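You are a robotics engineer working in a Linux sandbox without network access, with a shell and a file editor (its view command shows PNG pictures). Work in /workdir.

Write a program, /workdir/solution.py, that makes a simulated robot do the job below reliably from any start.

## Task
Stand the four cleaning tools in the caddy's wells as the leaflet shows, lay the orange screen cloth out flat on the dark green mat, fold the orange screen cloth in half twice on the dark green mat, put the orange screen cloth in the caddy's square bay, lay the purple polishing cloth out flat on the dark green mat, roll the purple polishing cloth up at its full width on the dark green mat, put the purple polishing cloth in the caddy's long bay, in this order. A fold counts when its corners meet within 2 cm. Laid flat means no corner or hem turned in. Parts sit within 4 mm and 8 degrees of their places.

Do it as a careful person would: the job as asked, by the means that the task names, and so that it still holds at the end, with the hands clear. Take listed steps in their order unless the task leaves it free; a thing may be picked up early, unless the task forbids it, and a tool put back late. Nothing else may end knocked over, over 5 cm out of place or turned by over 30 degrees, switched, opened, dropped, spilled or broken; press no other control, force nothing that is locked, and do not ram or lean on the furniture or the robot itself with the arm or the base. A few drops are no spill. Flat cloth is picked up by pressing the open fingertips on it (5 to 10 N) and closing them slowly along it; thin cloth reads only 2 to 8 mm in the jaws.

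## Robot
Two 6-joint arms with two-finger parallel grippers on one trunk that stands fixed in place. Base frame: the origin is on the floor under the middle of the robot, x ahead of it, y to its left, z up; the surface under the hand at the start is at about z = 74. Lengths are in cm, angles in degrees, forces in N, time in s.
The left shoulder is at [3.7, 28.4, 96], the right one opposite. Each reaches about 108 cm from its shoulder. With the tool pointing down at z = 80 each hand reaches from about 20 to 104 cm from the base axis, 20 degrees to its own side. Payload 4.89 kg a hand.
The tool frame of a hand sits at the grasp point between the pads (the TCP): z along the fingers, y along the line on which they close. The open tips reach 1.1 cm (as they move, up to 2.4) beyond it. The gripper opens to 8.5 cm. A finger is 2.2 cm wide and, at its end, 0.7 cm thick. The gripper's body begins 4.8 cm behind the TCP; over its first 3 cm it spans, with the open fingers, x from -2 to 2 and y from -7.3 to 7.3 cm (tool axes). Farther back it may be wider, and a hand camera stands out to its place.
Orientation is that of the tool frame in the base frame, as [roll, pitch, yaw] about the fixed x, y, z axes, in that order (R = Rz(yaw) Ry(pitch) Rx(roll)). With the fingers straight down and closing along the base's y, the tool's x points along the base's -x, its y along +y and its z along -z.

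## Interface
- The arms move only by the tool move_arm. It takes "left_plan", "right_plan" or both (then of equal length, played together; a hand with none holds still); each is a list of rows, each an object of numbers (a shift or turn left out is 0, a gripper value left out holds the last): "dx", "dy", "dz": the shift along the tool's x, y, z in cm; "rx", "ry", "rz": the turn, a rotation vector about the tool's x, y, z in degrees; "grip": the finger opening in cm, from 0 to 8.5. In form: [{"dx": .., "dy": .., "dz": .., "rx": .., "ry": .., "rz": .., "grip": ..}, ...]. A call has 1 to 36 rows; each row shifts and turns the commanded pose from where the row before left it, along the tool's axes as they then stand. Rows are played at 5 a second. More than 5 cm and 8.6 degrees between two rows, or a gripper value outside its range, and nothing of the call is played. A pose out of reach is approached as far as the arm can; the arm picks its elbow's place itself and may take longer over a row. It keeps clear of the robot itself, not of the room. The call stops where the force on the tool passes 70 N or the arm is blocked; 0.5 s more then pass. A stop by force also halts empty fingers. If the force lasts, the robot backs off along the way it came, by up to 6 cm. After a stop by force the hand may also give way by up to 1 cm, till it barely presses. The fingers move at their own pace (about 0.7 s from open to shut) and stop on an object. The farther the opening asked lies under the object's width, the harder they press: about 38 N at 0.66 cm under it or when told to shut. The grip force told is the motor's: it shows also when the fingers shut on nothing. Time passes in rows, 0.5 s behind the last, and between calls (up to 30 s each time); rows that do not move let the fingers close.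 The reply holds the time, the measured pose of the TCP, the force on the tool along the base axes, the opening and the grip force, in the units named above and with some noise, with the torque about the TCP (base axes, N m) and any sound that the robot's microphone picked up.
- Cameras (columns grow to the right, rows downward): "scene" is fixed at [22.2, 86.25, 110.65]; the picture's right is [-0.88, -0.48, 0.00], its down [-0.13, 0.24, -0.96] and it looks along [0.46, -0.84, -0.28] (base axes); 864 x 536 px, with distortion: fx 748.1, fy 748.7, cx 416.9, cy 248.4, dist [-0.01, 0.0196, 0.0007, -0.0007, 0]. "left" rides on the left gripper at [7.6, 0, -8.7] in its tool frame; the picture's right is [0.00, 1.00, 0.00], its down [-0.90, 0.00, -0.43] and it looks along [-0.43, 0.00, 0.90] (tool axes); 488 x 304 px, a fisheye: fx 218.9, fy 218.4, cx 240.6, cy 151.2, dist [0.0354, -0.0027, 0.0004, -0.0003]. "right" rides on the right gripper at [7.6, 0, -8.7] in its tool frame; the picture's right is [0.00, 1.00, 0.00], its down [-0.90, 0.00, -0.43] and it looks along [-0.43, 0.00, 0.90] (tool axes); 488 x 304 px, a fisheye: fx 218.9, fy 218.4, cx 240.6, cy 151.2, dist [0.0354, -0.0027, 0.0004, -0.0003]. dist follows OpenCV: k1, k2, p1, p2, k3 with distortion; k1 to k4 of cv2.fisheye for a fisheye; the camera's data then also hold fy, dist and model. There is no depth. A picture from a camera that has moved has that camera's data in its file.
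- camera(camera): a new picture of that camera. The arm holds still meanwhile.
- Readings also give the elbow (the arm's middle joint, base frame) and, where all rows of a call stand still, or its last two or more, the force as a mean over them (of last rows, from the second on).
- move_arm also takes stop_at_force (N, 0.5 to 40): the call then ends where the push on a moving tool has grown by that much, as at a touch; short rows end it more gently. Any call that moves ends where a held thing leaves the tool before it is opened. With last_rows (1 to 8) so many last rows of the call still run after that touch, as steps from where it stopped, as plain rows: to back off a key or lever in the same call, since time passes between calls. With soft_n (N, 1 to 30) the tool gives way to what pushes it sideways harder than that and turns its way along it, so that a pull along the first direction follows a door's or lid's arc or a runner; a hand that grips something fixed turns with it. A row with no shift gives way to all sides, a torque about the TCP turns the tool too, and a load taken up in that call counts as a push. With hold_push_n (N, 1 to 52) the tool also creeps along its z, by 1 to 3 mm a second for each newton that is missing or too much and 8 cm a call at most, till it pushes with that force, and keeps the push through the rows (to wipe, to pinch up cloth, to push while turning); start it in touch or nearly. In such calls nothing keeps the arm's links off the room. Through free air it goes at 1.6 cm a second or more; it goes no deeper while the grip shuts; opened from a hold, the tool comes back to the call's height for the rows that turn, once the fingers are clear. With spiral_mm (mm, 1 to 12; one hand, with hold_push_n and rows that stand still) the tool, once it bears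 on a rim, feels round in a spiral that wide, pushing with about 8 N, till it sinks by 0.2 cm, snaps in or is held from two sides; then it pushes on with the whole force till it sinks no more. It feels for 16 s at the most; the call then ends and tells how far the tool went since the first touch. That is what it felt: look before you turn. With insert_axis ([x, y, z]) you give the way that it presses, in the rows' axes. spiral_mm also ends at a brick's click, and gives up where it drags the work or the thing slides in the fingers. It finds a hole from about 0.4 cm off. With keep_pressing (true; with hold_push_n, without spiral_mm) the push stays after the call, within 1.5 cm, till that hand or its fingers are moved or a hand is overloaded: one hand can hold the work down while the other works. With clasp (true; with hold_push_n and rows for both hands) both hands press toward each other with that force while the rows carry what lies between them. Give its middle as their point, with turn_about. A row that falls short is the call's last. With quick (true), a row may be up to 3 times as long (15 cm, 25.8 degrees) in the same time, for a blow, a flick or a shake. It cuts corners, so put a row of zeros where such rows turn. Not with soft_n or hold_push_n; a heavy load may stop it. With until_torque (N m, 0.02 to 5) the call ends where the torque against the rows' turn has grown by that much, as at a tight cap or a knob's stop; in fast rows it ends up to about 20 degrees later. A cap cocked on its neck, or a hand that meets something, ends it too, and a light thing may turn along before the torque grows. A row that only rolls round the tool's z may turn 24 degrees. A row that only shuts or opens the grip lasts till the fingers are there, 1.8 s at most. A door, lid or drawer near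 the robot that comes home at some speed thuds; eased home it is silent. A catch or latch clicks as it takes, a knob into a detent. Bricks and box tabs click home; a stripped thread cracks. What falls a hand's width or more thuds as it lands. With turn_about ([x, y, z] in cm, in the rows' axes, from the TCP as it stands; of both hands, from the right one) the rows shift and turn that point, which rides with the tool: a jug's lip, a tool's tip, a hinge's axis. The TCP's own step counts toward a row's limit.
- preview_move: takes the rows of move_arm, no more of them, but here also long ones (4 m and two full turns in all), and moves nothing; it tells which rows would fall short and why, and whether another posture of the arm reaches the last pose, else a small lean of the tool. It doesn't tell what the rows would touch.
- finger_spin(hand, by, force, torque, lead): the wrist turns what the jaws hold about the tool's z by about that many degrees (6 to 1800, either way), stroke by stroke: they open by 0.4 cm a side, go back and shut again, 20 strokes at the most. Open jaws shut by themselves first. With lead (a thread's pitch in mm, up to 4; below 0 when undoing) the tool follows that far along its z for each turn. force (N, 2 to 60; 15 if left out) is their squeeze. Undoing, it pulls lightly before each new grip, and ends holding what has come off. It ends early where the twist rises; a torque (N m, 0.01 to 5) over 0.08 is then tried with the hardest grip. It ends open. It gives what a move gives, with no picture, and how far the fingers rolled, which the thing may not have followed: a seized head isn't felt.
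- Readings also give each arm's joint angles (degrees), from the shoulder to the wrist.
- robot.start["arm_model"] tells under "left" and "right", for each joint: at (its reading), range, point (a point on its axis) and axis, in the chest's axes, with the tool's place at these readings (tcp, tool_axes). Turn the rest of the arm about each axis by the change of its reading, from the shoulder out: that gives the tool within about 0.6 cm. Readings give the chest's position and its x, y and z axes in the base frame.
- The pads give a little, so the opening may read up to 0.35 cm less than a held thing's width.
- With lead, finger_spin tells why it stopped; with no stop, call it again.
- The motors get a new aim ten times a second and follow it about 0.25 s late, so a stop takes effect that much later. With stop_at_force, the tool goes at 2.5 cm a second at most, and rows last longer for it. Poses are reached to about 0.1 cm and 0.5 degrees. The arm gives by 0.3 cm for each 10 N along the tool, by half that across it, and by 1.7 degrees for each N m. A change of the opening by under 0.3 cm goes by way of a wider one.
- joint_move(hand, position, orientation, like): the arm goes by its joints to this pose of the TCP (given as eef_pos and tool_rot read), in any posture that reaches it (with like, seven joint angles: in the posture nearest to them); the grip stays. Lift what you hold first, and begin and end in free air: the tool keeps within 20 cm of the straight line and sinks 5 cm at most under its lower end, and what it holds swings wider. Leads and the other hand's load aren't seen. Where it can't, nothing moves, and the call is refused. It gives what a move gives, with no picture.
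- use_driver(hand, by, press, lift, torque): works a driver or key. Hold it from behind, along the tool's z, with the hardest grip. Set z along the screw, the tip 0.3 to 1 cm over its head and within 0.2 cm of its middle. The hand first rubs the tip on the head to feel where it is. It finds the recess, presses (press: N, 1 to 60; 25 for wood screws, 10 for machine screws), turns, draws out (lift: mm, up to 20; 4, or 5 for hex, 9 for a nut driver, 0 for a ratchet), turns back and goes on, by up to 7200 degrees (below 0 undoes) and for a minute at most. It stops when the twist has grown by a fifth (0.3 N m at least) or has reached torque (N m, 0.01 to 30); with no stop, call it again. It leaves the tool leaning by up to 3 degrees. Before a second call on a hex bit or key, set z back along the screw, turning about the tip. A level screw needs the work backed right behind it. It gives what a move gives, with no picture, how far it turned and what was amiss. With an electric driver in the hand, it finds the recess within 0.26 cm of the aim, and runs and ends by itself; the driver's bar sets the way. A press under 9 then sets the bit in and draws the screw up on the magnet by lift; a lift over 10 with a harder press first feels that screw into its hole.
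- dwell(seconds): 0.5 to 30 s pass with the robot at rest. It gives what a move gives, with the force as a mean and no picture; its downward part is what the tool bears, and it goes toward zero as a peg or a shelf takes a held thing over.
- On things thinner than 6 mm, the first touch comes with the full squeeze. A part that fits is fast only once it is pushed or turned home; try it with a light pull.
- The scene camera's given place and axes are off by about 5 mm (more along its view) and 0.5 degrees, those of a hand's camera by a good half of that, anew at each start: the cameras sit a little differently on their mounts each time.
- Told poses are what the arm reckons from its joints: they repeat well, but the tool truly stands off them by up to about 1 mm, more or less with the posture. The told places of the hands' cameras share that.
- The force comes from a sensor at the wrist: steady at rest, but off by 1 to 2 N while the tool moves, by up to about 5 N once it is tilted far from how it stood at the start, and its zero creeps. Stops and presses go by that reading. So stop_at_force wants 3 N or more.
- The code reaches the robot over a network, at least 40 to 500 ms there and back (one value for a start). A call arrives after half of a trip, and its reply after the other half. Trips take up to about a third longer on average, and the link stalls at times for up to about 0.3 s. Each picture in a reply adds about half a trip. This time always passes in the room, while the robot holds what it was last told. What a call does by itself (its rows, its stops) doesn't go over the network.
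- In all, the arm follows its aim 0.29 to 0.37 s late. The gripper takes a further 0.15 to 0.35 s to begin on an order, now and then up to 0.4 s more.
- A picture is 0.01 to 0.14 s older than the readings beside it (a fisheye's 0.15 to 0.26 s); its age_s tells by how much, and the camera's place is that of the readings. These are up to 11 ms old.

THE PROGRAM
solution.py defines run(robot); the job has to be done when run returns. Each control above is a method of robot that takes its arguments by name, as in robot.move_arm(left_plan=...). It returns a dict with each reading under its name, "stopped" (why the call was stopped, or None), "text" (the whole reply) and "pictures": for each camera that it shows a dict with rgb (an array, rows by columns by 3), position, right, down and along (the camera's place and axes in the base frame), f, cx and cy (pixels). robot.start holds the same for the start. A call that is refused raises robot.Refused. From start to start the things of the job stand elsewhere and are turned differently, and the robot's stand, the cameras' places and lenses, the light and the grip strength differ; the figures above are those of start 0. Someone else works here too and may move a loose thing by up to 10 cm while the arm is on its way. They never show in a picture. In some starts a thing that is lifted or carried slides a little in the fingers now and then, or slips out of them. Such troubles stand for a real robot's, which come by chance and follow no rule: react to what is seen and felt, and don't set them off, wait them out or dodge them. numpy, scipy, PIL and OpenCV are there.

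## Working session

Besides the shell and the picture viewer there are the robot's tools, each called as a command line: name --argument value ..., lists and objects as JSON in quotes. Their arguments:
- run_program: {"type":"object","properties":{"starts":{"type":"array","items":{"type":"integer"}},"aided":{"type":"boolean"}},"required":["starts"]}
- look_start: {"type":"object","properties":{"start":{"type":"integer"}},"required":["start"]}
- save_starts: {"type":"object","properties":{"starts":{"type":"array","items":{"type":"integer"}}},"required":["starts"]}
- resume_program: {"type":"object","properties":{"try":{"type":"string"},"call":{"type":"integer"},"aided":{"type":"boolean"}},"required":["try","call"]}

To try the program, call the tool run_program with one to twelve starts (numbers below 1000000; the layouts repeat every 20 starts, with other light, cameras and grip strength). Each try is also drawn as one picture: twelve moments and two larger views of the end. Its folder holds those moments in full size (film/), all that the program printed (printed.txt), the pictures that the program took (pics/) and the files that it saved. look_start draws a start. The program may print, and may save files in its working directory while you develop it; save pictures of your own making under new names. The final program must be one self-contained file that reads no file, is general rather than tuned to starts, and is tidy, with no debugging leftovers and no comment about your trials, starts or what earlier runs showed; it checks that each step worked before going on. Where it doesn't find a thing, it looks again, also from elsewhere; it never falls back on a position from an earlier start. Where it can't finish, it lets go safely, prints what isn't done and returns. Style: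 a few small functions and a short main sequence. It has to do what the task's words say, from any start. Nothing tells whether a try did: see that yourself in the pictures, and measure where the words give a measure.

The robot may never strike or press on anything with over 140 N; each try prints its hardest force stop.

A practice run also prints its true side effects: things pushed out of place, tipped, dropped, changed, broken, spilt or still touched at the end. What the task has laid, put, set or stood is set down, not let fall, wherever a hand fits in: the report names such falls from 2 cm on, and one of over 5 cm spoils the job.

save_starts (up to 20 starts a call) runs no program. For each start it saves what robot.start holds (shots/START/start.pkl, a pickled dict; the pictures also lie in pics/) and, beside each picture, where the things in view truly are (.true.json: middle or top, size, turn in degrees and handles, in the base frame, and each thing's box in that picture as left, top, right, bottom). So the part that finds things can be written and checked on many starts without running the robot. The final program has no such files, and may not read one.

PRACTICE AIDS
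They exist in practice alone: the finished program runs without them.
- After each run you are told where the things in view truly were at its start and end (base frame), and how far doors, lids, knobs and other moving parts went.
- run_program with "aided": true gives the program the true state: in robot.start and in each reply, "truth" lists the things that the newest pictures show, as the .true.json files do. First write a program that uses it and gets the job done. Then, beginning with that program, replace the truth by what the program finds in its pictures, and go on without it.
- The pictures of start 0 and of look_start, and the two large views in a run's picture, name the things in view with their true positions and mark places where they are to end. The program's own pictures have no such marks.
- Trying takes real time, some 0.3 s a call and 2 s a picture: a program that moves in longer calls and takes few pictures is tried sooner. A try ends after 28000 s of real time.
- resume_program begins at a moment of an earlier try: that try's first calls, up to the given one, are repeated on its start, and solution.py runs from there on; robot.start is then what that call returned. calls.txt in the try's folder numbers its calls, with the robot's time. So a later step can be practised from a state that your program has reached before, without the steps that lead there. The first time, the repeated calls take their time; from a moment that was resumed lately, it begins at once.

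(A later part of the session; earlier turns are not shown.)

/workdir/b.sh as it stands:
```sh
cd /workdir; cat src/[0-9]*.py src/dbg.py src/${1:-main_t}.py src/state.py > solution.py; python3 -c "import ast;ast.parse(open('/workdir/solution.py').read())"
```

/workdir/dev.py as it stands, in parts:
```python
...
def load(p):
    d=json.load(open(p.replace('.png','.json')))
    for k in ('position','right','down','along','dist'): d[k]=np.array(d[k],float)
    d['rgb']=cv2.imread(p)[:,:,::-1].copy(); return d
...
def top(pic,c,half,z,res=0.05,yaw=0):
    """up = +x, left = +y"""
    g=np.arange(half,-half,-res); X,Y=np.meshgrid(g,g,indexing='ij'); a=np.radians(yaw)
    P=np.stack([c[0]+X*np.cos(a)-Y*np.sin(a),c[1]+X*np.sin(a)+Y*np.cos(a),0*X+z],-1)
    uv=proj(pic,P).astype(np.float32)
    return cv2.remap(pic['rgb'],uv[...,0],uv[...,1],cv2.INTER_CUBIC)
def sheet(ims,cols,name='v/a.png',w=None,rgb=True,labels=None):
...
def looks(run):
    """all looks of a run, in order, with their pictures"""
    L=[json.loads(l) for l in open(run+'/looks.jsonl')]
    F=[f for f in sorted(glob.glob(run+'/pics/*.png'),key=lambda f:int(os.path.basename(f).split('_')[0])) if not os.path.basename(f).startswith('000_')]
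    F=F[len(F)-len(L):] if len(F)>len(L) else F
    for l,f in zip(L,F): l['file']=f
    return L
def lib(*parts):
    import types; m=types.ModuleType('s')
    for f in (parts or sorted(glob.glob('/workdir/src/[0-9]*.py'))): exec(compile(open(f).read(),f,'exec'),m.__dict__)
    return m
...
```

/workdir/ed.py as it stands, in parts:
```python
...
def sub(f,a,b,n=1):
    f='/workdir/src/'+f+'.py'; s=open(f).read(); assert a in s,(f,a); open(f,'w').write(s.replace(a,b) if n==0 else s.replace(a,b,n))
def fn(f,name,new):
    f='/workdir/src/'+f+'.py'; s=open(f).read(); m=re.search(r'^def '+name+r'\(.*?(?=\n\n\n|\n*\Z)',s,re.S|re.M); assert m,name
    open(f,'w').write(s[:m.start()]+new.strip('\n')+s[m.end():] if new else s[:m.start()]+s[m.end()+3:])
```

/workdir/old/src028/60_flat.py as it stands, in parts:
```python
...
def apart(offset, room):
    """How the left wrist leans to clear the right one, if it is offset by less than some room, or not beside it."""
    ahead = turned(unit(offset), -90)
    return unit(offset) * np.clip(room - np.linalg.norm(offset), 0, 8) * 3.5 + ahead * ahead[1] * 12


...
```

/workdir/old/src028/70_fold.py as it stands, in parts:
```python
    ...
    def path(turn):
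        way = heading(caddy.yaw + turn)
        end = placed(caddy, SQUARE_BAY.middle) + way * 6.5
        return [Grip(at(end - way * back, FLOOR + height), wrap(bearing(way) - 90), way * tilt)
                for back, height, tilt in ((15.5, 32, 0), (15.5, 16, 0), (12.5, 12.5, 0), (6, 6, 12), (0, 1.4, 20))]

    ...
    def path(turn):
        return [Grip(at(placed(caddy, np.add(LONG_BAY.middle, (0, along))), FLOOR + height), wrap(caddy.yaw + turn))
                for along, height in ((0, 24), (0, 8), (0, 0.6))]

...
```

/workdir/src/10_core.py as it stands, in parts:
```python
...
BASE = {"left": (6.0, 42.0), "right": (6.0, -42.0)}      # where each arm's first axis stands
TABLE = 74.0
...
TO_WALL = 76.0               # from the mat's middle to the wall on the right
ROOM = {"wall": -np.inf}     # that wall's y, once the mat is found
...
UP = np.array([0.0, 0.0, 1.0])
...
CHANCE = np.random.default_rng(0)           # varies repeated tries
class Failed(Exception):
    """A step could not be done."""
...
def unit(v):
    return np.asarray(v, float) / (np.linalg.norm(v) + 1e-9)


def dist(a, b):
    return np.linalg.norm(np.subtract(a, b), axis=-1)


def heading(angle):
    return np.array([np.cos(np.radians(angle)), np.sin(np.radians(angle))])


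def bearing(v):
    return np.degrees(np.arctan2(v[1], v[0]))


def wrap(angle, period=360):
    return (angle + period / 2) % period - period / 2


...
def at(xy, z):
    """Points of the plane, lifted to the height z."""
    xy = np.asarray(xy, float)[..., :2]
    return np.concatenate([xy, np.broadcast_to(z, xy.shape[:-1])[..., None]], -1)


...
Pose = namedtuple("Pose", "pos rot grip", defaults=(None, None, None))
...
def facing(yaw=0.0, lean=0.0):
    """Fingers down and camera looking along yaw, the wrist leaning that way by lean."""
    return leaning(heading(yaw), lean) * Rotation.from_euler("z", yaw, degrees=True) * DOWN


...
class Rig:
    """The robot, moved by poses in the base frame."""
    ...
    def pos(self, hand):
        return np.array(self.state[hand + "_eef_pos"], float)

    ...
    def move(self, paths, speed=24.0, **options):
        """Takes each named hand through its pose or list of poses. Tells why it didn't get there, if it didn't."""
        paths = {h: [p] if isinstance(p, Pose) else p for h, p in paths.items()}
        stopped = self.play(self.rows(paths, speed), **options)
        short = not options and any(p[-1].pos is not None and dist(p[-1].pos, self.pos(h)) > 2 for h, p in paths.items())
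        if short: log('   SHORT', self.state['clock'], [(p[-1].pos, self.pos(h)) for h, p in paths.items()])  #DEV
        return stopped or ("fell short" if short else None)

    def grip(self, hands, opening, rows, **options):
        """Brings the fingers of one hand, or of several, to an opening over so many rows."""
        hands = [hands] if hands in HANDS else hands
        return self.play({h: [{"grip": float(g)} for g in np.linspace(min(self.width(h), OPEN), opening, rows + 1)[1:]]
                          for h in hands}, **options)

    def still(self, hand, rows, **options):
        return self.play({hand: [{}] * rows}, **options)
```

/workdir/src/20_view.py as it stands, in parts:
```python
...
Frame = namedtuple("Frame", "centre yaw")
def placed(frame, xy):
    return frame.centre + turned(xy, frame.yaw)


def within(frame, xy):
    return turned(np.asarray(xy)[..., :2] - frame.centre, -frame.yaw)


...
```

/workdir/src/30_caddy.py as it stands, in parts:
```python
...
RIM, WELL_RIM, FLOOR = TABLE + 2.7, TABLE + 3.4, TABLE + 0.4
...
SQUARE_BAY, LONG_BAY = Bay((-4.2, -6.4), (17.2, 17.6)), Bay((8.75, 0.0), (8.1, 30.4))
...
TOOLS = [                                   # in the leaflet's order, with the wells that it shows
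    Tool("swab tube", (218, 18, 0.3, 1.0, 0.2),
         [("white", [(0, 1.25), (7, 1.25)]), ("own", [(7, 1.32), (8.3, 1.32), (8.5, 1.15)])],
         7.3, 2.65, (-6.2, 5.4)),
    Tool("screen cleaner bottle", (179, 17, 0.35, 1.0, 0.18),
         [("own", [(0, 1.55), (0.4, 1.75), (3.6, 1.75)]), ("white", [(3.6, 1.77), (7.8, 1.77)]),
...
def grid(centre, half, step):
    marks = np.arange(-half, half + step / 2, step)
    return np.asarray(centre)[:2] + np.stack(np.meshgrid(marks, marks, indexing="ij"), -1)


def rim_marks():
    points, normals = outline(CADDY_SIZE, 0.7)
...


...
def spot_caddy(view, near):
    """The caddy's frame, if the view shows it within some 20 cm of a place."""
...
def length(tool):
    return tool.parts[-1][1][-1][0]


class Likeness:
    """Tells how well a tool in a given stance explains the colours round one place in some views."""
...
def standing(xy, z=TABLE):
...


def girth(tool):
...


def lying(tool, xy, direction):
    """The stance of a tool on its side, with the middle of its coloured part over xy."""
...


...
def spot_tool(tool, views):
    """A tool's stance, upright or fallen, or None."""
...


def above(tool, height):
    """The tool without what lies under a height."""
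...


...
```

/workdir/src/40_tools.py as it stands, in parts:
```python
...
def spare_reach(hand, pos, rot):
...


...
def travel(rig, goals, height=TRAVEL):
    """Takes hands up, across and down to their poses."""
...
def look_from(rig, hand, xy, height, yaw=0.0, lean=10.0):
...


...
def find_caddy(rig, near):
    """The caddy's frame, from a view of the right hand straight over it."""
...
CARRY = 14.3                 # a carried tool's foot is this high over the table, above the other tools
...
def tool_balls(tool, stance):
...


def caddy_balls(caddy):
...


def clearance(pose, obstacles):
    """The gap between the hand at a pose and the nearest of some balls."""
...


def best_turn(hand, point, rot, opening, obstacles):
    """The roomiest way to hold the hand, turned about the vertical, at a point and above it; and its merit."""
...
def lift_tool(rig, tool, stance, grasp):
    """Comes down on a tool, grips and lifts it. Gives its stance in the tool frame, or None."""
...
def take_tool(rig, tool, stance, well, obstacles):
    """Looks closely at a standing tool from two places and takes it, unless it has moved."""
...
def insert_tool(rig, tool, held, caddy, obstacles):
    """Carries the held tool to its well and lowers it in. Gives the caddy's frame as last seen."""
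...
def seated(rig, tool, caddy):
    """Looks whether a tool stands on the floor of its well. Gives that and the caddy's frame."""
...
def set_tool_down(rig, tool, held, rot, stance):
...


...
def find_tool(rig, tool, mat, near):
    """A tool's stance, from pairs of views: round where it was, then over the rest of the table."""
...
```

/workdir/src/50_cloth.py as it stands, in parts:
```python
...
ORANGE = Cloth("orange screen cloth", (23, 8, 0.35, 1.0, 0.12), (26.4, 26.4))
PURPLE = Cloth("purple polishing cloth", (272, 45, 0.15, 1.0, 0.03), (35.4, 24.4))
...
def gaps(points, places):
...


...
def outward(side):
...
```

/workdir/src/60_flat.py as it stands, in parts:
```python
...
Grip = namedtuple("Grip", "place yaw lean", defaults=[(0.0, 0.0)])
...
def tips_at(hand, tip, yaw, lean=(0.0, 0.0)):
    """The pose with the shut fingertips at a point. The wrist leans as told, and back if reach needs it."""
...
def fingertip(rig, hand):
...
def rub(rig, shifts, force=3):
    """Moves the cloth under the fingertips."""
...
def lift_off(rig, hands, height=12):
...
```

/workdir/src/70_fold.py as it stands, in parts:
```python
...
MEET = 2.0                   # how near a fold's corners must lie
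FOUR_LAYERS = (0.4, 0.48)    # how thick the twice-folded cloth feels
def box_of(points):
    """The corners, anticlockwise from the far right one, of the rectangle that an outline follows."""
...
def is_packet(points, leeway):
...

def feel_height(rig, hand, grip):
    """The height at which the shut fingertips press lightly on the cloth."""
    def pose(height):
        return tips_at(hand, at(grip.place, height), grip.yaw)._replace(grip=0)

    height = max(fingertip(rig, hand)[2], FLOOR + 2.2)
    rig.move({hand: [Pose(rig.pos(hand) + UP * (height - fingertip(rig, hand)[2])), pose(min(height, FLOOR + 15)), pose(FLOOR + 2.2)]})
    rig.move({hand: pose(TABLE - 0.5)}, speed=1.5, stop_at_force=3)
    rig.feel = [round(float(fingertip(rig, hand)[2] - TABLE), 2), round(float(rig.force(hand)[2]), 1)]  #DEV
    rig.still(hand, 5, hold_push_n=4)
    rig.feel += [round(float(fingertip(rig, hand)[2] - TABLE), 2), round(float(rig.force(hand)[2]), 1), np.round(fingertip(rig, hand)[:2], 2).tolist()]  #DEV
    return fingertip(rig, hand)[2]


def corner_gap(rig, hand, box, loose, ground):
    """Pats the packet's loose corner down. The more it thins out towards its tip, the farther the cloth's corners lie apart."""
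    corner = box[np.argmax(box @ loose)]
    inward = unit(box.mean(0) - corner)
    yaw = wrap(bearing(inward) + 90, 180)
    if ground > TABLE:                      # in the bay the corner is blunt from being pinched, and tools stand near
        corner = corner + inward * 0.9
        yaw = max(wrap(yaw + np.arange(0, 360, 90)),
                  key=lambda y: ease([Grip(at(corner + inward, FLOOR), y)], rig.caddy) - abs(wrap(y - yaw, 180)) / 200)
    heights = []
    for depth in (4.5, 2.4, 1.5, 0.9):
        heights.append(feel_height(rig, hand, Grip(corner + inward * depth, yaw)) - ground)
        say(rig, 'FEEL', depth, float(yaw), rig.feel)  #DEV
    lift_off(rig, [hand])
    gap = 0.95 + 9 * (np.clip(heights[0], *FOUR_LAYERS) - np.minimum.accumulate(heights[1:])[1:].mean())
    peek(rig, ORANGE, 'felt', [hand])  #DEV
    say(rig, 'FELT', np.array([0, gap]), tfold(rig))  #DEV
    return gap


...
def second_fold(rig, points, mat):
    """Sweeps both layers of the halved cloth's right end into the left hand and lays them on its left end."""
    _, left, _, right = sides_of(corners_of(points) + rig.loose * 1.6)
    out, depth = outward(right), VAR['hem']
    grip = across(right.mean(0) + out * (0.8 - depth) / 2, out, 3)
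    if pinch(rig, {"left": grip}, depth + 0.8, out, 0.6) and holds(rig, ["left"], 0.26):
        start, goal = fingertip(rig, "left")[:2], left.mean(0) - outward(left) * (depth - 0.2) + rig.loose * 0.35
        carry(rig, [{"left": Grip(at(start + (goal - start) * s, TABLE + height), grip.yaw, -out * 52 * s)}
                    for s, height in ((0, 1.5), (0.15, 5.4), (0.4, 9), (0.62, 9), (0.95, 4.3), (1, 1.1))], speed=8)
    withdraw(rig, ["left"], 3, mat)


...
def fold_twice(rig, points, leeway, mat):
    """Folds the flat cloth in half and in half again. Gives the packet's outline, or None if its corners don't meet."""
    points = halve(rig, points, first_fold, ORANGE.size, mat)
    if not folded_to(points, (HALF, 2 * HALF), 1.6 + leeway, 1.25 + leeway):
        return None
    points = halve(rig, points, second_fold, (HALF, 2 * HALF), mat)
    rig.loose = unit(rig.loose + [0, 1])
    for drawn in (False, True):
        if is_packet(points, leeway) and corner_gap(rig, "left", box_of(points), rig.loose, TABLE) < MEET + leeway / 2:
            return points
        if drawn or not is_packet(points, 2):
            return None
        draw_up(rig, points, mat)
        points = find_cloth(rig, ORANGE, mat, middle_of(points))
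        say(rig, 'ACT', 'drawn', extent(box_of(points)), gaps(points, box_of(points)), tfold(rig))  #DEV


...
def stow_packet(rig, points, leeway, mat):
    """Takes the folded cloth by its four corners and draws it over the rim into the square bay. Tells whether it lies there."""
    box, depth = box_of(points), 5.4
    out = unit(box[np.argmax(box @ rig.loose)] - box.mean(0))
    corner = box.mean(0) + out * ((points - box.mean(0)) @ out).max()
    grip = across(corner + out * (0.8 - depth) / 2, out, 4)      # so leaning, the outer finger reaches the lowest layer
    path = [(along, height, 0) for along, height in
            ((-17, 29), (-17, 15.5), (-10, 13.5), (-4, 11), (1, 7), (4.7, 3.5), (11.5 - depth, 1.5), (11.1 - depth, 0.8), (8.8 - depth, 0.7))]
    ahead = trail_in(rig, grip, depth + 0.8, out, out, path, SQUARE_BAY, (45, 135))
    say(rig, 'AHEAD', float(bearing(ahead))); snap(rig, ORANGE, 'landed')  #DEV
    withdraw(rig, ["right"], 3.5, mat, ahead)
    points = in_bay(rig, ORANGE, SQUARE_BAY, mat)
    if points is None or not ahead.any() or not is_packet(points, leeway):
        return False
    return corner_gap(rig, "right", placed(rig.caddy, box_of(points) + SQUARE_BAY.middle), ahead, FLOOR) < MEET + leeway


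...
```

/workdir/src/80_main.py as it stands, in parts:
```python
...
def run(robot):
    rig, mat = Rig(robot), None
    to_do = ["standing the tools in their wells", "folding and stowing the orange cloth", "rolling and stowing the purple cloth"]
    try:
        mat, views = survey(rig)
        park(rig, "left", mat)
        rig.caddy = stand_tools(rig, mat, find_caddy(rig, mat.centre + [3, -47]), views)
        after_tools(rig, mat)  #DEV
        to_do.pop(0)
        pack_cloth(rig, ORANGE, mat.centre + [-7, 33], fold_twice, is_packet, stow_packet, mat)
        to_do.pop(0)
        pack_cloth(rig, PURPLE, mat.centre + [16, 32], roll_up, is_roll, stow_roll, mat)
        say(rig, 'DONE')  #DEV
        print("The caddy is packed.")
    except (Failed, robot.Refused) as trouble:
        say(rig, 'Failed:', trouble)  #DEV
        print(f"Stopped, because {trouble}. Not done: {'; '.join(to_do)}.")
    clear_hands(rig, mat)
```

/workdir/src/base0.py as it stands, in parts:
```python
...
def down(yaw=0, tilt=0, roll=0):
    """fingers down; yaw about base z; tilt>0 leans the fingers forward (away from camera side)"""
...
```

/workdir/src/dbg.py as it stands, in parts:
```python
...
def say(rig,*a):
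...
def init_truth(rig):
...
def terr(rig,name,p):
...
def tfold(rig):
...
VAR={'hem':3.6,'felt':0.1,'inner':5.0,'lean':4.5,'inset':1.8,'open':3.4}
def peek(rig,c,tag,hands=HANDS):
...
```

```bash
cd /workdir && cp -r src old/src061 && cat ed.py && python3 - <<'E'
from ed import *
sub('70_fold',"out, depth = outward(right), VAR['hem']","out, depth = outward(right), 3.9")
sub('70_fold',"(depth - 0.2) + rig.loose * 0.35","(depth - 0.35) + rig.loose * 0.15")
fn('70_fold','corner_gap','''def corner_gap(rig, box):
    """Pats the packet's loose corner down. The more it thins out towards its tip, the farther the cloth's corners lie apart."""
    corner = box[np.argmax(box @ rig.loose)]
    inward = unit(box.mean(0) - corner)
    body, *tip = (feel_thickness(rig, Grip(corner + inward * depth, wrap(bearing(inward) + 90, 180))) for depth in (4.5, 2.4, 1.5, 0.9))
    lift_off(rig, ["left"])
    gap = 0.95 + 9 * (np.clip(body, *FOUR_LAYERS) - np.minimum.accumulate(tip)[1:].mean())
    peek(rig, ORANGE, 'felt', ['left'])  #DEV
    say(rig, 'FELT', np.array([0, gap]), tfold(rig))  #DEV
    return gap
''')
fn('70_fold','feel_height','''def feel_thickness(rig, grip):
    """How high over the table the left hand's shut fingertips stand when they press lightly on the cloth."""
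    def pose(height):
        return tips_at("left", at(grip.place, height), grip.yaw)._replace(grip=0)

    now, clear = fingertip(rig, "left")[2], TABLE + 2.6
    rig.move({"left": [Pose(rig.pos("left") + UP * max(clear - now, 0)), pose(np.clip(now, clear, TABLE + 15)), pose(clear)]})
    rig.move({"left": pose(TABLE - 0.5)}, speed=1.5, stop_at_force=3)
    rig.still("left", 5, hold_push_n=4)
    return fingertip(rig, "left")[2] - TABLE
''')
sub('70_fold','corner_gap(rig, "left", box_of(points), rig.loose, TABLE)','corner_gap(rig, box_of(points))')
sub('70_fold','box, depth = box_of(points), 5.4','box, depth = box_of(points), 5.1')
sub('70_fold','out, 4)      # so leaning','out, 4.4)    # so leaning')
sub('70_fold','''    if points is None or not ahead.any() or not is_packet(points, leeway):
        return False
    return corner_gap(rig, "right", placed(rig.caddy, box_of(points) + SQUARE_BAY.middle), ahead, FLOOR) < MEET + leeway
''','''    if points is None or not ahead.any() or not is_packet(points, leeway + 0.15):
        return False
    return np.sort(gaps(points, box_of(points)))[-2] < 1.35 + leeway      # only the pinched corner may be blunt
''')
E
sed -n 1,12p src/state.py | cut -c1-200; cat st.py; head -c 600 runs/061_start99/looks.jsonl
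```

```text
import re
def sub(f,a,b,n=1):
    f='/workdir/src/'+f+'.py'; s=open(f).read(); assert a in s,(f,a); open(f,'w').write(s.replace(a,b) if n==0 else s.replace(a,b,n))
def fn(f,name,new):
    f='/workdir/src/'+f+'.py'; s=open(f).read(); m=re.search(r'^def '+name+r'\(.*?(?=\n\n\n|\n*\Z)',s,re.S|re.M); assert m,name
    open(f,'w').write(s[:m.start()]+new.strip('\n')+s[m.end():] if new else s[:m.start()]+s[m.end()+3:])
STATE[51]=({'left': [-0.13447617663245418, 0.104802933186811, -0.0938444864159955, -0.03631274445330549, 0.08724031992415025, -0.09484589344792961], 'right': [0.417303788207622, -0.09410197543444021, 
STATE[40]=({'left': [0.29516046210314234, -0.14010783170027344, -0.7373997213713094, 0.14113019272044056, 0.48621487606521124, -0.13605895813059027], 'right': [-0.026093945691903587, -0.11893785696668
STATE[49]=({'left': [0.12587735523324145, 0.11023274508882155, 0.4256686572630753, 0.14446909582793882, 0.32371640871515217, 0.15867719196239813], 'right': [0.01925893943289717, -0.01212147872348564, 
STATE[52]=({'left': [0.19256804852593892, 0.2196017562895035, 0.0683898549784103, -0.023962544935267914, -0.08609922028764583, -0.05826772632358842], 'right': [-0.30987242269537835, -0.007766285961679
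STATE[56]=({'left': [0.006912203337651659, 0.3168103336345157, -0.7615616215318687, -0.05961310162890669, 0.368284767236258, -0.17954244214774154], 'right': [-0.2220695541862219, 0.05285479902527525, 
STATE[18]=({'left': [-0.05016709556176944, 0.19820919399459086, -0.19356464684229618, 0.10169407465303135, 0.020832809354141925, -0.11309474046257169], 'right': [0.04272639557588064, 0.068259378797817
STATE[54]=({'left': [-0.029018501255006022, 0.09751456646133891, -0.06007435981402939, -0.26836507808920135, 0.08919764814023329, 0.013424278574248806], 'right': [0.04340317718057645, 0.26173166641247
STATE[59]=({'left': [0.1400659326652968, 0.2770525180481316, -0.22569293130107543, -0.08686594982802172, -0.49027001146512633, 0.1817910631592892], 'right': [-0.12898505147601283, 0.23589280328447892,
STATE[55]=({'left': [-0.019908816095102314, -0.04582202276531604, 0.35462092287099706, 0.16449511722108895, -0.2472774224355274, -0.08047785144536551], 'right': [-0.23043471795651393, 0.08433182016316
STATE[0]=({'left': [0.36094672370569764, 0.14079887936733018, 0.003850777479150163, -0.018324511851293995, 0.13089460870854178, 0.10884176460970972], 'right': [-0.028280229125248437, 0.410147724921977
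STATE[8]=({'left': [0.12113561339099575, 0.085722609404353, -0.1791552075131412, 0.16644665855770782, 0.09035852909661049, 0.337847091164203], 'right': [0.1018644611107236, -0.16708022070084524, -0.10
STATE[11]=({'left': [0.02019755966945799, 0.022612041204125535, -0.4709997571043348, -0.10421994212186594, 0.06510820448699357, 0.14580702836180653], 'right': [0.4365268451696541, 0.0881691995588718, 
import pickle,sys,numpy as np
o=''
for a in sys.argv[1:]:
    m,mat,c=pickle.load(open(f'runs/{a}/state.pkl','rb'))
    o+=f"STATE[{a.split('start')[1]}]="+repr(({h:v.tolist() for h,v in m.items()},(mat[0].tolist(),float(mat[1])),(c[0].tolist(),float(c[1]))))+'\n'
open('src/state.py','w').write(o)
{"n": 0, "cloth": "", "hand": "left", "clock": 1.1, "by": ["survey", "run", "run", "_run_code"], "position": [52.23, 17.1, 107.08], "mount": [0.0, 0.0, 0.0, 0.0, 0.0, 0.0], "width": 8.5, "pos": [59.78, 17.15, 98.44], "rot": [180.0, 0.0, 180.0], "truth": [{"name": "cleaning caddy", "centre": [57.8, -54.0, 75.7], "size": [26.2, 31.0, 3.4], "yaw": -96.0, "tilt": 0, "foot_top_z": [74.0, 77.4]}, {"name": "swab tube", "centre": [48.2, -25.7, 78.2], "size": [2.7, 2.7, 8.5], "yaw": 35.0, "tilt": 0, "foot_top_z": [74.0, 82.5]}, {"name": "screen cleaner bottle", "centre": [58.2, -27.6, 80.2], "size": [3
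```

```bash
cd /workdir && for d in 028_start8 030_start13 035_start0; do echo == $d; grep -A9 -m1 fallen runs/$d/log.txt | grep -v TXT | cut -c1-170; done; python3 - <<'E'
from ed import *
fn('40_tools','raise_fallen','''def nearest_rim(place, direction, caddy):
    """How far to the left of a place on a fallen tool the caddy's nearest rim runs; negative if on its right."""
    rims = within(Frame(place, direction), placed(caddy, rim_marks()[0]))
    return min(rims[abs(rims[:, 0]) < 1.5, 1], key=abs, default=np.inf)


def roll_free(rig, place, direction, rim):
    """Rolls a fallen tool away from a rim under the shut fingertips, to make room for a finger."""
    away, behind = heading(direction - 90) * np.sign(rim), np.clip(abs(rim) - 1.1, 0, 0.5)
    over = tips_at("right", at(place - away * behind, FLOOR + 5), wrap(direction, 180))._replace(grip=0)
    if not travel(rig, {"right": over}):
        rig.move({"right": Pose(over.pos - UP * 5)}, speed=1.5, stop_at_force=3)
        rub(rig, {"right": away * (1.6 + 2 * behind)})
    lift_off(rig, ["right"])


def raise_fallen(rig, tool, stance, mat, caddy, obstacles):
    """Stands a fallen tool up on a free spot; if it lies badly for that, lays it down better first."""
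    spots = grid(mat.centre - [4, 4], 10, 2).reshape(-1, 2)
    spot = max(spots, key=lambda p: min(dist(p, obstacles[:, :2]).min(), 17) - dist(p, BASE["right"]) / 20)
    direction, opening = bearing(stance.axis), 2 * girth(tool) + 2.6
    grasp = Pose(at(stance.foot + stance.axis * (5 if girth(tool) > 2 else 6.5), TABLE + 2.7), facing(direction, 45), opening)
    easy = min(spare_reach("right", grasp.pos + UP * rise, grasp.rot) for rise in (0, CARRY)) > 0
    if easy and abs(direction) < 150 and clearance(grasp, np.vstack([obstacles, caddy_balls(caddy)])) > 0.5:
        rot, goal = best_turn("right", at(spot, TABLE + 7), facing(0, -45), opening, obstacles)[1].rot, standing(spot)
    else:
        grasp, rim = upright_grasp(stance, opening, caddy, obstacles)
        if abs(rim) < girth(tool) + 1.7:
            if FLOOR + girth(tool) < RIM - 0.7:
                return roll_free(rig, grasp.pos[:2], direction, rim)
            grasp = grasp._replace(pos=at(grasp.pos, RIM + 2.4), grip=opening)      # a thick tool is taken above the rim
        rot, goal = facing(wrap(direction, 180) - direction - 115), lying(tool, spot, -115)
        say(rig, 'rim', float(rim), float(grasp.grip))  #DEV
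    say(rig, 'fallen', tool.name, stance.foot, float(direction), goal.axis, terr(rig, tool.name, stance.foot + stance.axis * length(tool) / 2))  #DEV
    held = lift_tool(rig, tool, stance, grasp)
    if held:
        set_tool_down(rig, tool, held, rot, goal)
''')
sub('40_tools','def roll_free(','''def upright_grasp(stance, opening, caddy, obstacles):
    """A roomy pose to take a fallen tool from straight above, the fingers short of the nearest rim; and that rim."""
    options = []
    for along in CHANCE.uniform(1.5, 6.5, 6):
        pos = at(stance.foot + stance.axis * along, TABLE + 2.6)
        rim = nearest_rim(pos[:2], bearing(stance.axis), caddy)
        options.append((Pose(pos, facing(wrap(bearing(stance.axis), 180)), np.clip(2 * abs(rim) - 2.6, 0, opening)), rim))
    return max(options, key=lambda option: option[0].grip + 2 * min(clearance(option[0], obstacles), 1))


def roll_free(''')
fn('40_tools','stand_tools','''def stand_tool(rig, tool, stances, mat):
    """Sees to it that a tool stands in its well, wherever it has got to, and notes that in the stances."""
    obstacles = np.vstack([tool_balls(other, stances[other.name]) for other in TOOLS if other is not tool])
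    for _ in range(12):
        stance = stances[tool.name]
        put_in = stance.foot[2] == FLOOR
        if stance.axis[2] == 0:
            raise_fallen(rig, tool, stance, mat, rig.caddy, obstacles)
        elif not put_in and (held := take_tool(rig, tool, stance, placed(rig.caddy, tool.well), obstacles)):
            rig.caddy, put_in = insert_tool(rig, tool, held, rig.caddy, obstacles), True
        if put_in and seated(rig, tool):
            stances[tool.name] = standing(placed(rig.caddy, tool.well), FLOOR)
            return
        stances[tool.name] = find_tool(rig, tool, mat, rig.pos("right"))
        say(rig, 'found', tool.name, *stances[tool.name], terr(rig, tool.name, stances[tool.name].foot + stances[tool.name].axis * length(tool) / 2))  #DEV
    raise Failed(f"the {tool.name} does not stand in its well")


def stand_tools(rig, mat, views):
    """Stands the tools in their wells in the leaflet's order; a second round sees that all of them still do."""
    stances = {tool.name: spot_tool(tool, views) or find_tool(rig, tool, mat, mat.centre) for tool in TOOLS}
    for tool in TOOLS + TOOLS[:-1]:
        stand_tool(rig, tool, stances, mat)
''')
fn('40_tools','seated','''def seated(rig, tool):
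    """Looks whether a tool stands on the floor of its well."""
    for yaw in (0, 60, -60):
        view = look_from(rig, "right", placed(rig.caddy, tool.well) - heading(yaw) * 3, 19, yaw, 0)
        rig.caddy = spot_caddy(view, rig.caddy.centre) or rig.caddy
        well = placed(rig.caddy, tool.well)
        likeness = Likeness(above(tool, WELL_RIM - FLOOR), [view], at(well, FLOOR + 7))
        score, rise = max((likeness(standing(well, FLOOR + z)), z) for z in (0, 1.5, 3))
        say(rig, 'seated', float(score), rise, terr(rig, tool.name, well))  #DEV
        if score > 0.3 and rise == 0:
            return True
    return False
''')
sub('80_main','''        rig.caddy = stand_tools(rig, mat, find_caddy(rig, mat.centre + [3, -47]), views)
''','''        rig.caddy = find_caddy(rig, mat.centre + [3, -47])
        stand_tools(rig, mat, views)
''')
E
grep -h seated runs/06[01]_*/log.txt | awk '{print $4,$5}' | sort -n | head -20; grep '"n": 25,' runs/061_start99/looks.jsonl | python3 -c "
import json,sys
d=json.loads(sys.stdin.read()); print(d['mount'])
for t in d['truth']: print(t['name'],t.get('centre'),t.get('yaw'))"; grep '"n": 3,' runs/061_start99/looks.jsonl | python3 -c "
import json,sys
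d=json.loads(sys.stdin.read())
for t in d['truth']: print(t['name'],t.get('centre'),t.get('yaw'))"; cat dev.py | head -40
```

```text
== 028_start8
[158s/183 p27] fallen keyboard brush [53.47, -12.3, 74.87] 21.0 [0.0, 0.0, 1.0] true-est [-4.62 -1.76] z [73.2, 76.9] tilt 88
[168s/193 p27] width 1.81
CRASH Traceback (most recent call last):
  File "solution.py", line 1476, in run
    try: main(robot)
         ~~~~^^^^^^^
  File "solution.py", line 1507, in main
    caddy=stand_tools(rig,mat,caddy,views); say(rig,'TOOLS done')
  File "solution.py", line 831, in stand_tools
    stances[tool.name] = find_tool(rig, tool, mat, rig.pos("right"))
== 030_start13
[236s/361 p39] fallen air blower [73.95, -15.26, 76.28] -93.0 [-0.42, -0.91, 0.0] true-est [-0.22  0.35] z [72.8, 81.3] tilt 79
[246s/373 p39] width 4.51
[267s/402 p41] fallen air blower [57.73, -3.68, 76.28] -116.0 [0.0, 0.0, 1.0] true-est [0.03 0.04] z [73.2, 79.4] tilt 90
[279s/417 p41] width 4.51
[309s/460 p45] air blower 0.88 true-est [-0.08 -0.14] z [74.0, 86.6] tilt 0
[317s/470 p45] width 3.97
[329s/489 p48] over well [0.02, -0.04] 0.7 true-est [-0.    0.18] z [80.3, 93.1] tilt 2
[334s/496 p48] down [0.03, -0.07, 0.5]
[341s/507 p49] seated 0.84 0 true-est [-0.09 -0.08] z [74.4, 87.0] tilt 0
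[341s/507 p49] TOOLS done
== 035_start0
[184s/259 p32] fallen keyboard brush [65.09, -40.32, 74.87] -72.0 [0.0, 0.0, 1.0] true-est [-0.56  0.58] z [74.0, 80.3] tilt 107
   STOP 189.4 stopped in row 17 (right hand): the arm was blocked (forearm on something outside); the commanded pose is now the measured one
   SHORT 189.4 [(array([ 67.09464954, -46.5037555 ,  81.7       ]), array([ 67.22, -44.51,  89.99]))]
   STOP 195.3 stopped in row 3 (right hand): the arm was blocked (forearm on something outside); the commanded pose is now the measured one
0.02 0
0.04 0
0.07 0
0.07 0
0.08 0
0.08 1.5
0.53 0
0.57 0
0.58 0
0.6 0
0.6 0
0.61 0
0.61 0
0.61 0
0.63 0
0.66 0
0.66 0
0.66 0
0.66 0
0.66 0
[-0.037945262088869135, 0.023976153048769412, -0.17933829258414932, -0.01202082746375325, 0.20181627397389149, -0.15350066832578518]
cleaning caddy [57.8, -54.0, 75.7] -96.0
swab tube [63.9, -48.4, 78.6] 25.0
screen cleaner bottle [71.2, -45.4, 80.6] 83.0
keyboard brush [44.9, -32.8, 94.3] -93.0
air blower [54.3, -17.7, 80.3] -113.0
orange screen cloth [48.7, 27.4, 76.0] None
dark green mat None -90.0
caddy's square bay None -96.0
purple polishing cloth [71.9, 22.6, 75.7] None
caddy's long bay None -96.0
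cleaning caddy [57.8, -54.0, 75.7] -96.0
swab tube [48.2, -25.7, 78.2] 35.0
screen cleaner bottle [58.2, -27.6, 80.2] 84.0
keyboard brush [44.9, -32.9, 80.0] -93.0
air blower [54.3, -17.7, 80.3] -113.0
orange screen cloth [48.7, 27.4, 76.0] None
dark green mat None -90.0
caddy's square bay None -96.0
purple polishing cloth [71.9, 22.6, 75.7] None
caddy's long bay None -96.0
leaflet [86.5, -19.0, 87.3] -89.0
import json,cv2,numpy as np,glob,os,pickle
def load(p):
    d=json.load(open(p.replace('.png','.json')))
    for k in ('position','right','down','along','dist'): d[k]=np.array(d[k],float)
    d['rgb']=cv2.imread(p)[:,:,::-1].copy(); return d
def proj(pic,P):
    P=np.asarray(P,float); q=(P-pic['position'])@np.array([pic['right'],pic['down'],pic['along']]).T
    k=pic['dist']
    if pic['model']=='fisheye':
        r=np.hypot(q[...,0],q[...,1])+1e-9; t=np.arctan2(r,q[...,2]); t2=t*t
        s=t*(1+t2*(k[0]+t2*(k[1]+t2*(k[2]+t2*k[3]))))/r; x,y=q[...,0]*s,q[...,1]*s
    else:
        a,b=q[...,0]/q[...,2],q[...,1]/q[...,2]; r=a*a+b*b; s=1+r*(k[0]+r*(k[1]+r*k[4]))
        x=a*s+2*k[2]*a*b+k[3]*(r+2*a*a); y=b*s+k[2]*(r+2*b*b)+2*k[3]*a*b
    return np.stack([pic['cx']+pic['f']*x,pic['cy']+pic['fy']*y],-1)
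def top(pic,c,half,z,res=0.05,yaw=0):
    """up = +x, left = +y"""
    g=np.arange(half,-half,-res); X,Y=np.meshgrid(g,g,indexing='ij'); a=np.radians(yaw)
    P=np.stack([c[0]+X*np.cos(a)-Y*np.sin(a),c[1]+X*np.sin(a)+Y*np.cos(a),0*X+z],-1)
    uv=proj(pic,P).astype(np.float32)
    return cv2.remap(pic['rgb'],uv[...,0],uv[...,1],cv2.INTER_CUBIC)
def sheet(ims,cols,name='v/a.png',w=None,rgb=True,labels=None):
    if w: ims=[cv2.resize(i,(w,int(round(i.shape[0]*w/i.shape[1]))),interpolation=cv2.INTER_AREA) for i in ims]
    H=max(i.shape[0] for i in ims);W=max(i.shape[1] for i in ims)
    rows=-(-len(ims)//cols); o=np.zeros((rows*H,cols*W,3),np.uint8)
    for k,i in enumerate(ims):
        if i.ndim==2: i=np.dstack([i]*3)
        o[k//cols*H:k//cols*H+i.shape[0],k%cols*W:k%cols*W+i.shape[1]]=i
        if labels: cv2.putText(o,str(labels[k]),(k%cols*W+4,k//cols*H+H-6),0,.45,(255,0,0),1,cv2.LINE_AA)
    cv2.imwrite(name,o[:,:,::-1] if rgb else o)
def looks(run):
    """all looks of a run, in order, with their pictures"""
    L=[json.loads(l) for l in open(run+'/looks.jsonl')]
    F=[f for f in sorted(glob.glob(run+'/pics/*.png'),key=lambda f:int(os.path.basename(f).split('_')[0])) if not os.path.basename(f).startswith('000_')]
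    F=F[len(F)-len(L):] if len(F)>len(L) else F
    for l,f in zip(L,F): l['file']=f
    return L
def lib(*parts):
    import types; m=types.ModuleType('s')
    for f in (parts or sorted(glob.glob('/workdir/src/[0-9]*.py'))): exec(compile(open(f).read(),f,'exec'),m.__dict__)
```

```bash
cd /workdir && cat > src/main_s.py <<'E'
def main(robot):
    rig=Rig(robot); init_truth(rig)
    rig.mount['right']=np.array([-0.0379,0.024,-0.179,-0.012,0.2018,-0.1535])
    mat=Frame(np.array(MATC),0.); ROOM['wall']=mat.centre[1]-TO_WALL
    rig.caddy=Frame(np.array([57.95,-54.0]),-96.)
    st={t.name:standing(placed(rig.caddy,t.well),FLOOR) for t in TOOLS[:2]}
    st[TOOLS[3].name]=standing([54.4,-17.7])
    try:
        st[TOOLS[2].name]=find_tool(rig,TOOLS[2],mat,rig.pos('right'))
        for t in (TOOLS[2],TOOLS[0]): stand_tool(rig,t,st,mat)
    except Failed as e: say(rig,e)
_ft=find_tool
def find_tool(rig,*a):
    if rig.state['clock']>330: raise Failed('time')
    return _ft(rig,*a)
E
python3 - <<'E'
import json
for l in open('/workdir/runs/061_start99/looks.jsonl'):
    d=json.loads(l)
    for t in d['truth']:
        if 'mat' in t['name']: print(t); raise SystemExit
E
cat old/src057/state.py | wc -l; sh b.sh main_g; python3 t1.py 2>&1 | cut -c1-300 | tail -14
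```

```text
{'name': 'dark green mat', 'top': [54.8, -8.0, 74.0], 'size': [37.6, 38.0], 'yaw': -90.0}
7
open | hang 18.0 | 37.81  | lay | lay | lay | open | hang 18.0 | 34.86  | drag | stroke2 | stroke2 | reach 5.1 t 299
drag | stroke2 | stroke2 | unroll2 | reach -2.5 t 82
folded [13.53, 27.04] | folded [13.85, 13.97] | [0.0, 9.05]  | drawn [13.85, 13.97] | [0.0, 9.05]  | reach 3.2 t 110
reach -1.4 t 126
reach 0.4 t 32
reach 0.4 t 32
reach 0.4 t 30
bay [85.33, 45.35] | reach 0.3 t 89
reach 0.3 t 98
reach 0.3 t 105
rolled [35.79, 24.67] | reach 6.1 t 192
```

```bash
cd /workdir && cat > rb.py <<'E'
from dev import *
import sys
S=lib()
ims=[];lab=[]
for d in sorted(glob.glob(f'runs/{sys.argv[1]}_start*')):
    if not os.path.exists(d+'/state.pkl'): continue
    m,mat,c=pickle.load(open(d+'/state.pkl','rb')); L=looks(d)
    for i,l in enumerate(L):
        if 'in_bay' in l['by'] and 'stow_roll' in l['by']:
            T={t['name']:t for t in l['truth']}; c=S.Frame(np.array(T['cleaning caddy']['centre'][:2]),T['cleaning caddy']['yaw'])
            mid=S.placed(c,S.LONG_BAY.middle)
            # state on the mat
            for p in L[i::-1]:
                if 'roll_up' in p['by']:
                    t0={t['name']:t for t in p['truth']}.get(S.PURPLE.name)
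                    if t0: break
            K0=np.array(t0['own_corners']); K=np.array(T[S.PURPLE.name]['own_corners'])
            o=np.argsort(K0[:,1]); ah=K[o[:2],:2].mean(0)-K[o[2:],:2].mean(0)
            turn=90 if ah@S.heading(c.yaw+90)>0 else -90
            # view: held end to the right, far side (hinge) up
            im=top(load(l['file']),mid,17,76,0.08,c.yaw+turn+90)[100:-100]
            ims.append(im); lab.append(f"{d[-2:]} n{l['n']} turn {turn} top {T[S.PURPLE.name]['top_z']-74.4:.1f}")
            print(d[-2:],l['n'],turn,np.round(np.c_[S.within(S.Frame(mid,c.yaw+turn+90),K[o])[:,0],K[o,2]-74.4],1).tolist(),{k:v for k,v in T[S.PURPLE.name].items() if k not in('own_corners','name','box','centre')})
sheet(ims,3,labels=lab)
E
python3 rb.py 061 | cut -c1-260
```

```text
82 146 90 [[-1.8, 0.1], [0.4, 2.9], [0.2, 0.7], [3.9, 0.1]] {'corners': [[87.8, -63.3, 75.7], [87.3, -58.7, 75.8], [64.1, -60.0, 75.6], [64.9, -67.9, 77.3]], 'top_z': 78.5, 'lies_open': 0.21}
83 191 -90 [[-1.5, 0.1], [1.0, 1.0], [3.6, 0.1], [0.6, 0.1]] {'corners': [[80.3, -44.4, 77.3], [72.6, -40.8, 75.2], [69.6, -64.9, 74.5], [73.4, -65.6, 75.7]], 'top_z': 79.0, 'lies_open': 0.21}
86 132 -90 [[-1.2, 0.1], [-0.2, 1.1], [7.7, 0.2], [2.9, 0.5]] {'corners': [[60.3, -59.5, 76.0], [41.6, -42.5, 75.6], [38.6, -47.1, 75.7], [51.5, -63.2, 74.6]], 'top_z': 79.0, 'lies_open': 0.23}
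86 184 -90 [[1.3, 1.7], [-0.4, 0.9], [-2.2, 1.1], [1.7, 0.1]] {'corners': [[62.0, -56.7, 75.9], [41.7, -44.2, 75.4], [39.1, -48.8, 75.1], [58.3, -63.0, 76.3]], 'top_z': 77.8, 'lies_open': 0.22}
89 93 -90 [[0.3, 0.7], [-0.1, 0.1], [-3.4, 1.5], [-4.1, 3.1]] {'corners': [[89.6, -40.7, 75.2], [74.0, -23.2, 75.7], [70.0, -28.7, 77.5], [86.0, -44.0, 76.1]], 'top_z': 78.7, 'lies_open': 0.19}
91 123 90 [[0.1, 1.1], [-0.8, 0.1], [-0.7, 2.8], [3.1, 0.1]] {'corners': [[85.7, -54.0, 75.7], [67.4, -38.4, 76.1], [63.1, -44.5, 75.5], [83.3, -57.1, 75.5]], 'top_z': 78.3, 'lies_open': 0.19}
92 121 90 [[0.0, 0.1], [-1.2, 0.1], [-2.1, 2.7], [2.2, 0.1]] {'corners': [[86.6, -60.0, 75.6], [87.8, -57.4, 77.7], [62.4, -56.0, 75.9], [62.4, -63.6, 77.2]], 'top_z': 78.9, 'lies_open': 0.2}
93 99 -90 [[-4.1, 1.5], [0.0, 3.8], [-0.6, 2.3], [-1.2, 0.1]] {'corners': [[83.3, -50.5, 74.5], [80.4, -26.8, 76.9], [72.8, -29.0, 76.0], [77.7, -50.7, 75.9]], 'top_z': 79.2, 'lies_open': 0.2}
94 106 -90 [[-2.5, 0.4], [0.2, 1.5], [2.9, 0.1], [2.4, 0.1]] {'corners': [[75.2, -57.6, 75.6], [53.1, -51.1, 75.7], [51.1, -56.6, 75.9], [72.8, -65.3, 77.9]], 'top_z': 78.4, 'lies_open': 0.23}
94 153 -90 [[1.6, 1.0], [-1.1, 0.1], [0.9, 1.4], [1.9, 0.1]] {'corners': [[77.1, -56.5, 76.9], [53.5, -52.8, 75.3], [52.1, -56.3, 75.8], [74.8, -62.6, 75.6]], 'top_z': 79.2, 'lies_open': 0.19}
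95 157 -90 [[0.8, 1.1], [-0.0, 2.7], [0.9, 0.1], [0.1, 0.2]] {'corners': [[63.2, -62.1, 75.7], [58.7, -38.5, 77.6], [54.7, -39.2, 75.9], [55.4, -63.4, 76.4]], 'top_z': 78.6, 'lies_open': 0.21}
96 198 -90 [[-0.2, 0.1], [0.2, 2.2], [-0.6, 0.9], [3.1, 0.4]] {'corners': [[70.6, -36.8, 75.2], [68.0, -33.0, 75.9], [46.2, -39.0, 74.8], [49.1, -47.0, 77.2]], 'top_z': 78.1, 'lies_open': 0.22}
98 177 -90 [[-0.9, 0.1], [-1.1, 1.9], [1.5, 0.1], [-2.1, 1.7]] {'corners': [[81.2, -40.4, 76.7], [58.8, -38.7, 75.7], [58.2, -44.5, 75.2], [81.8, -46.0, 76.5]], 'top_z': 78.2, 'lies_open': 0.18}
```

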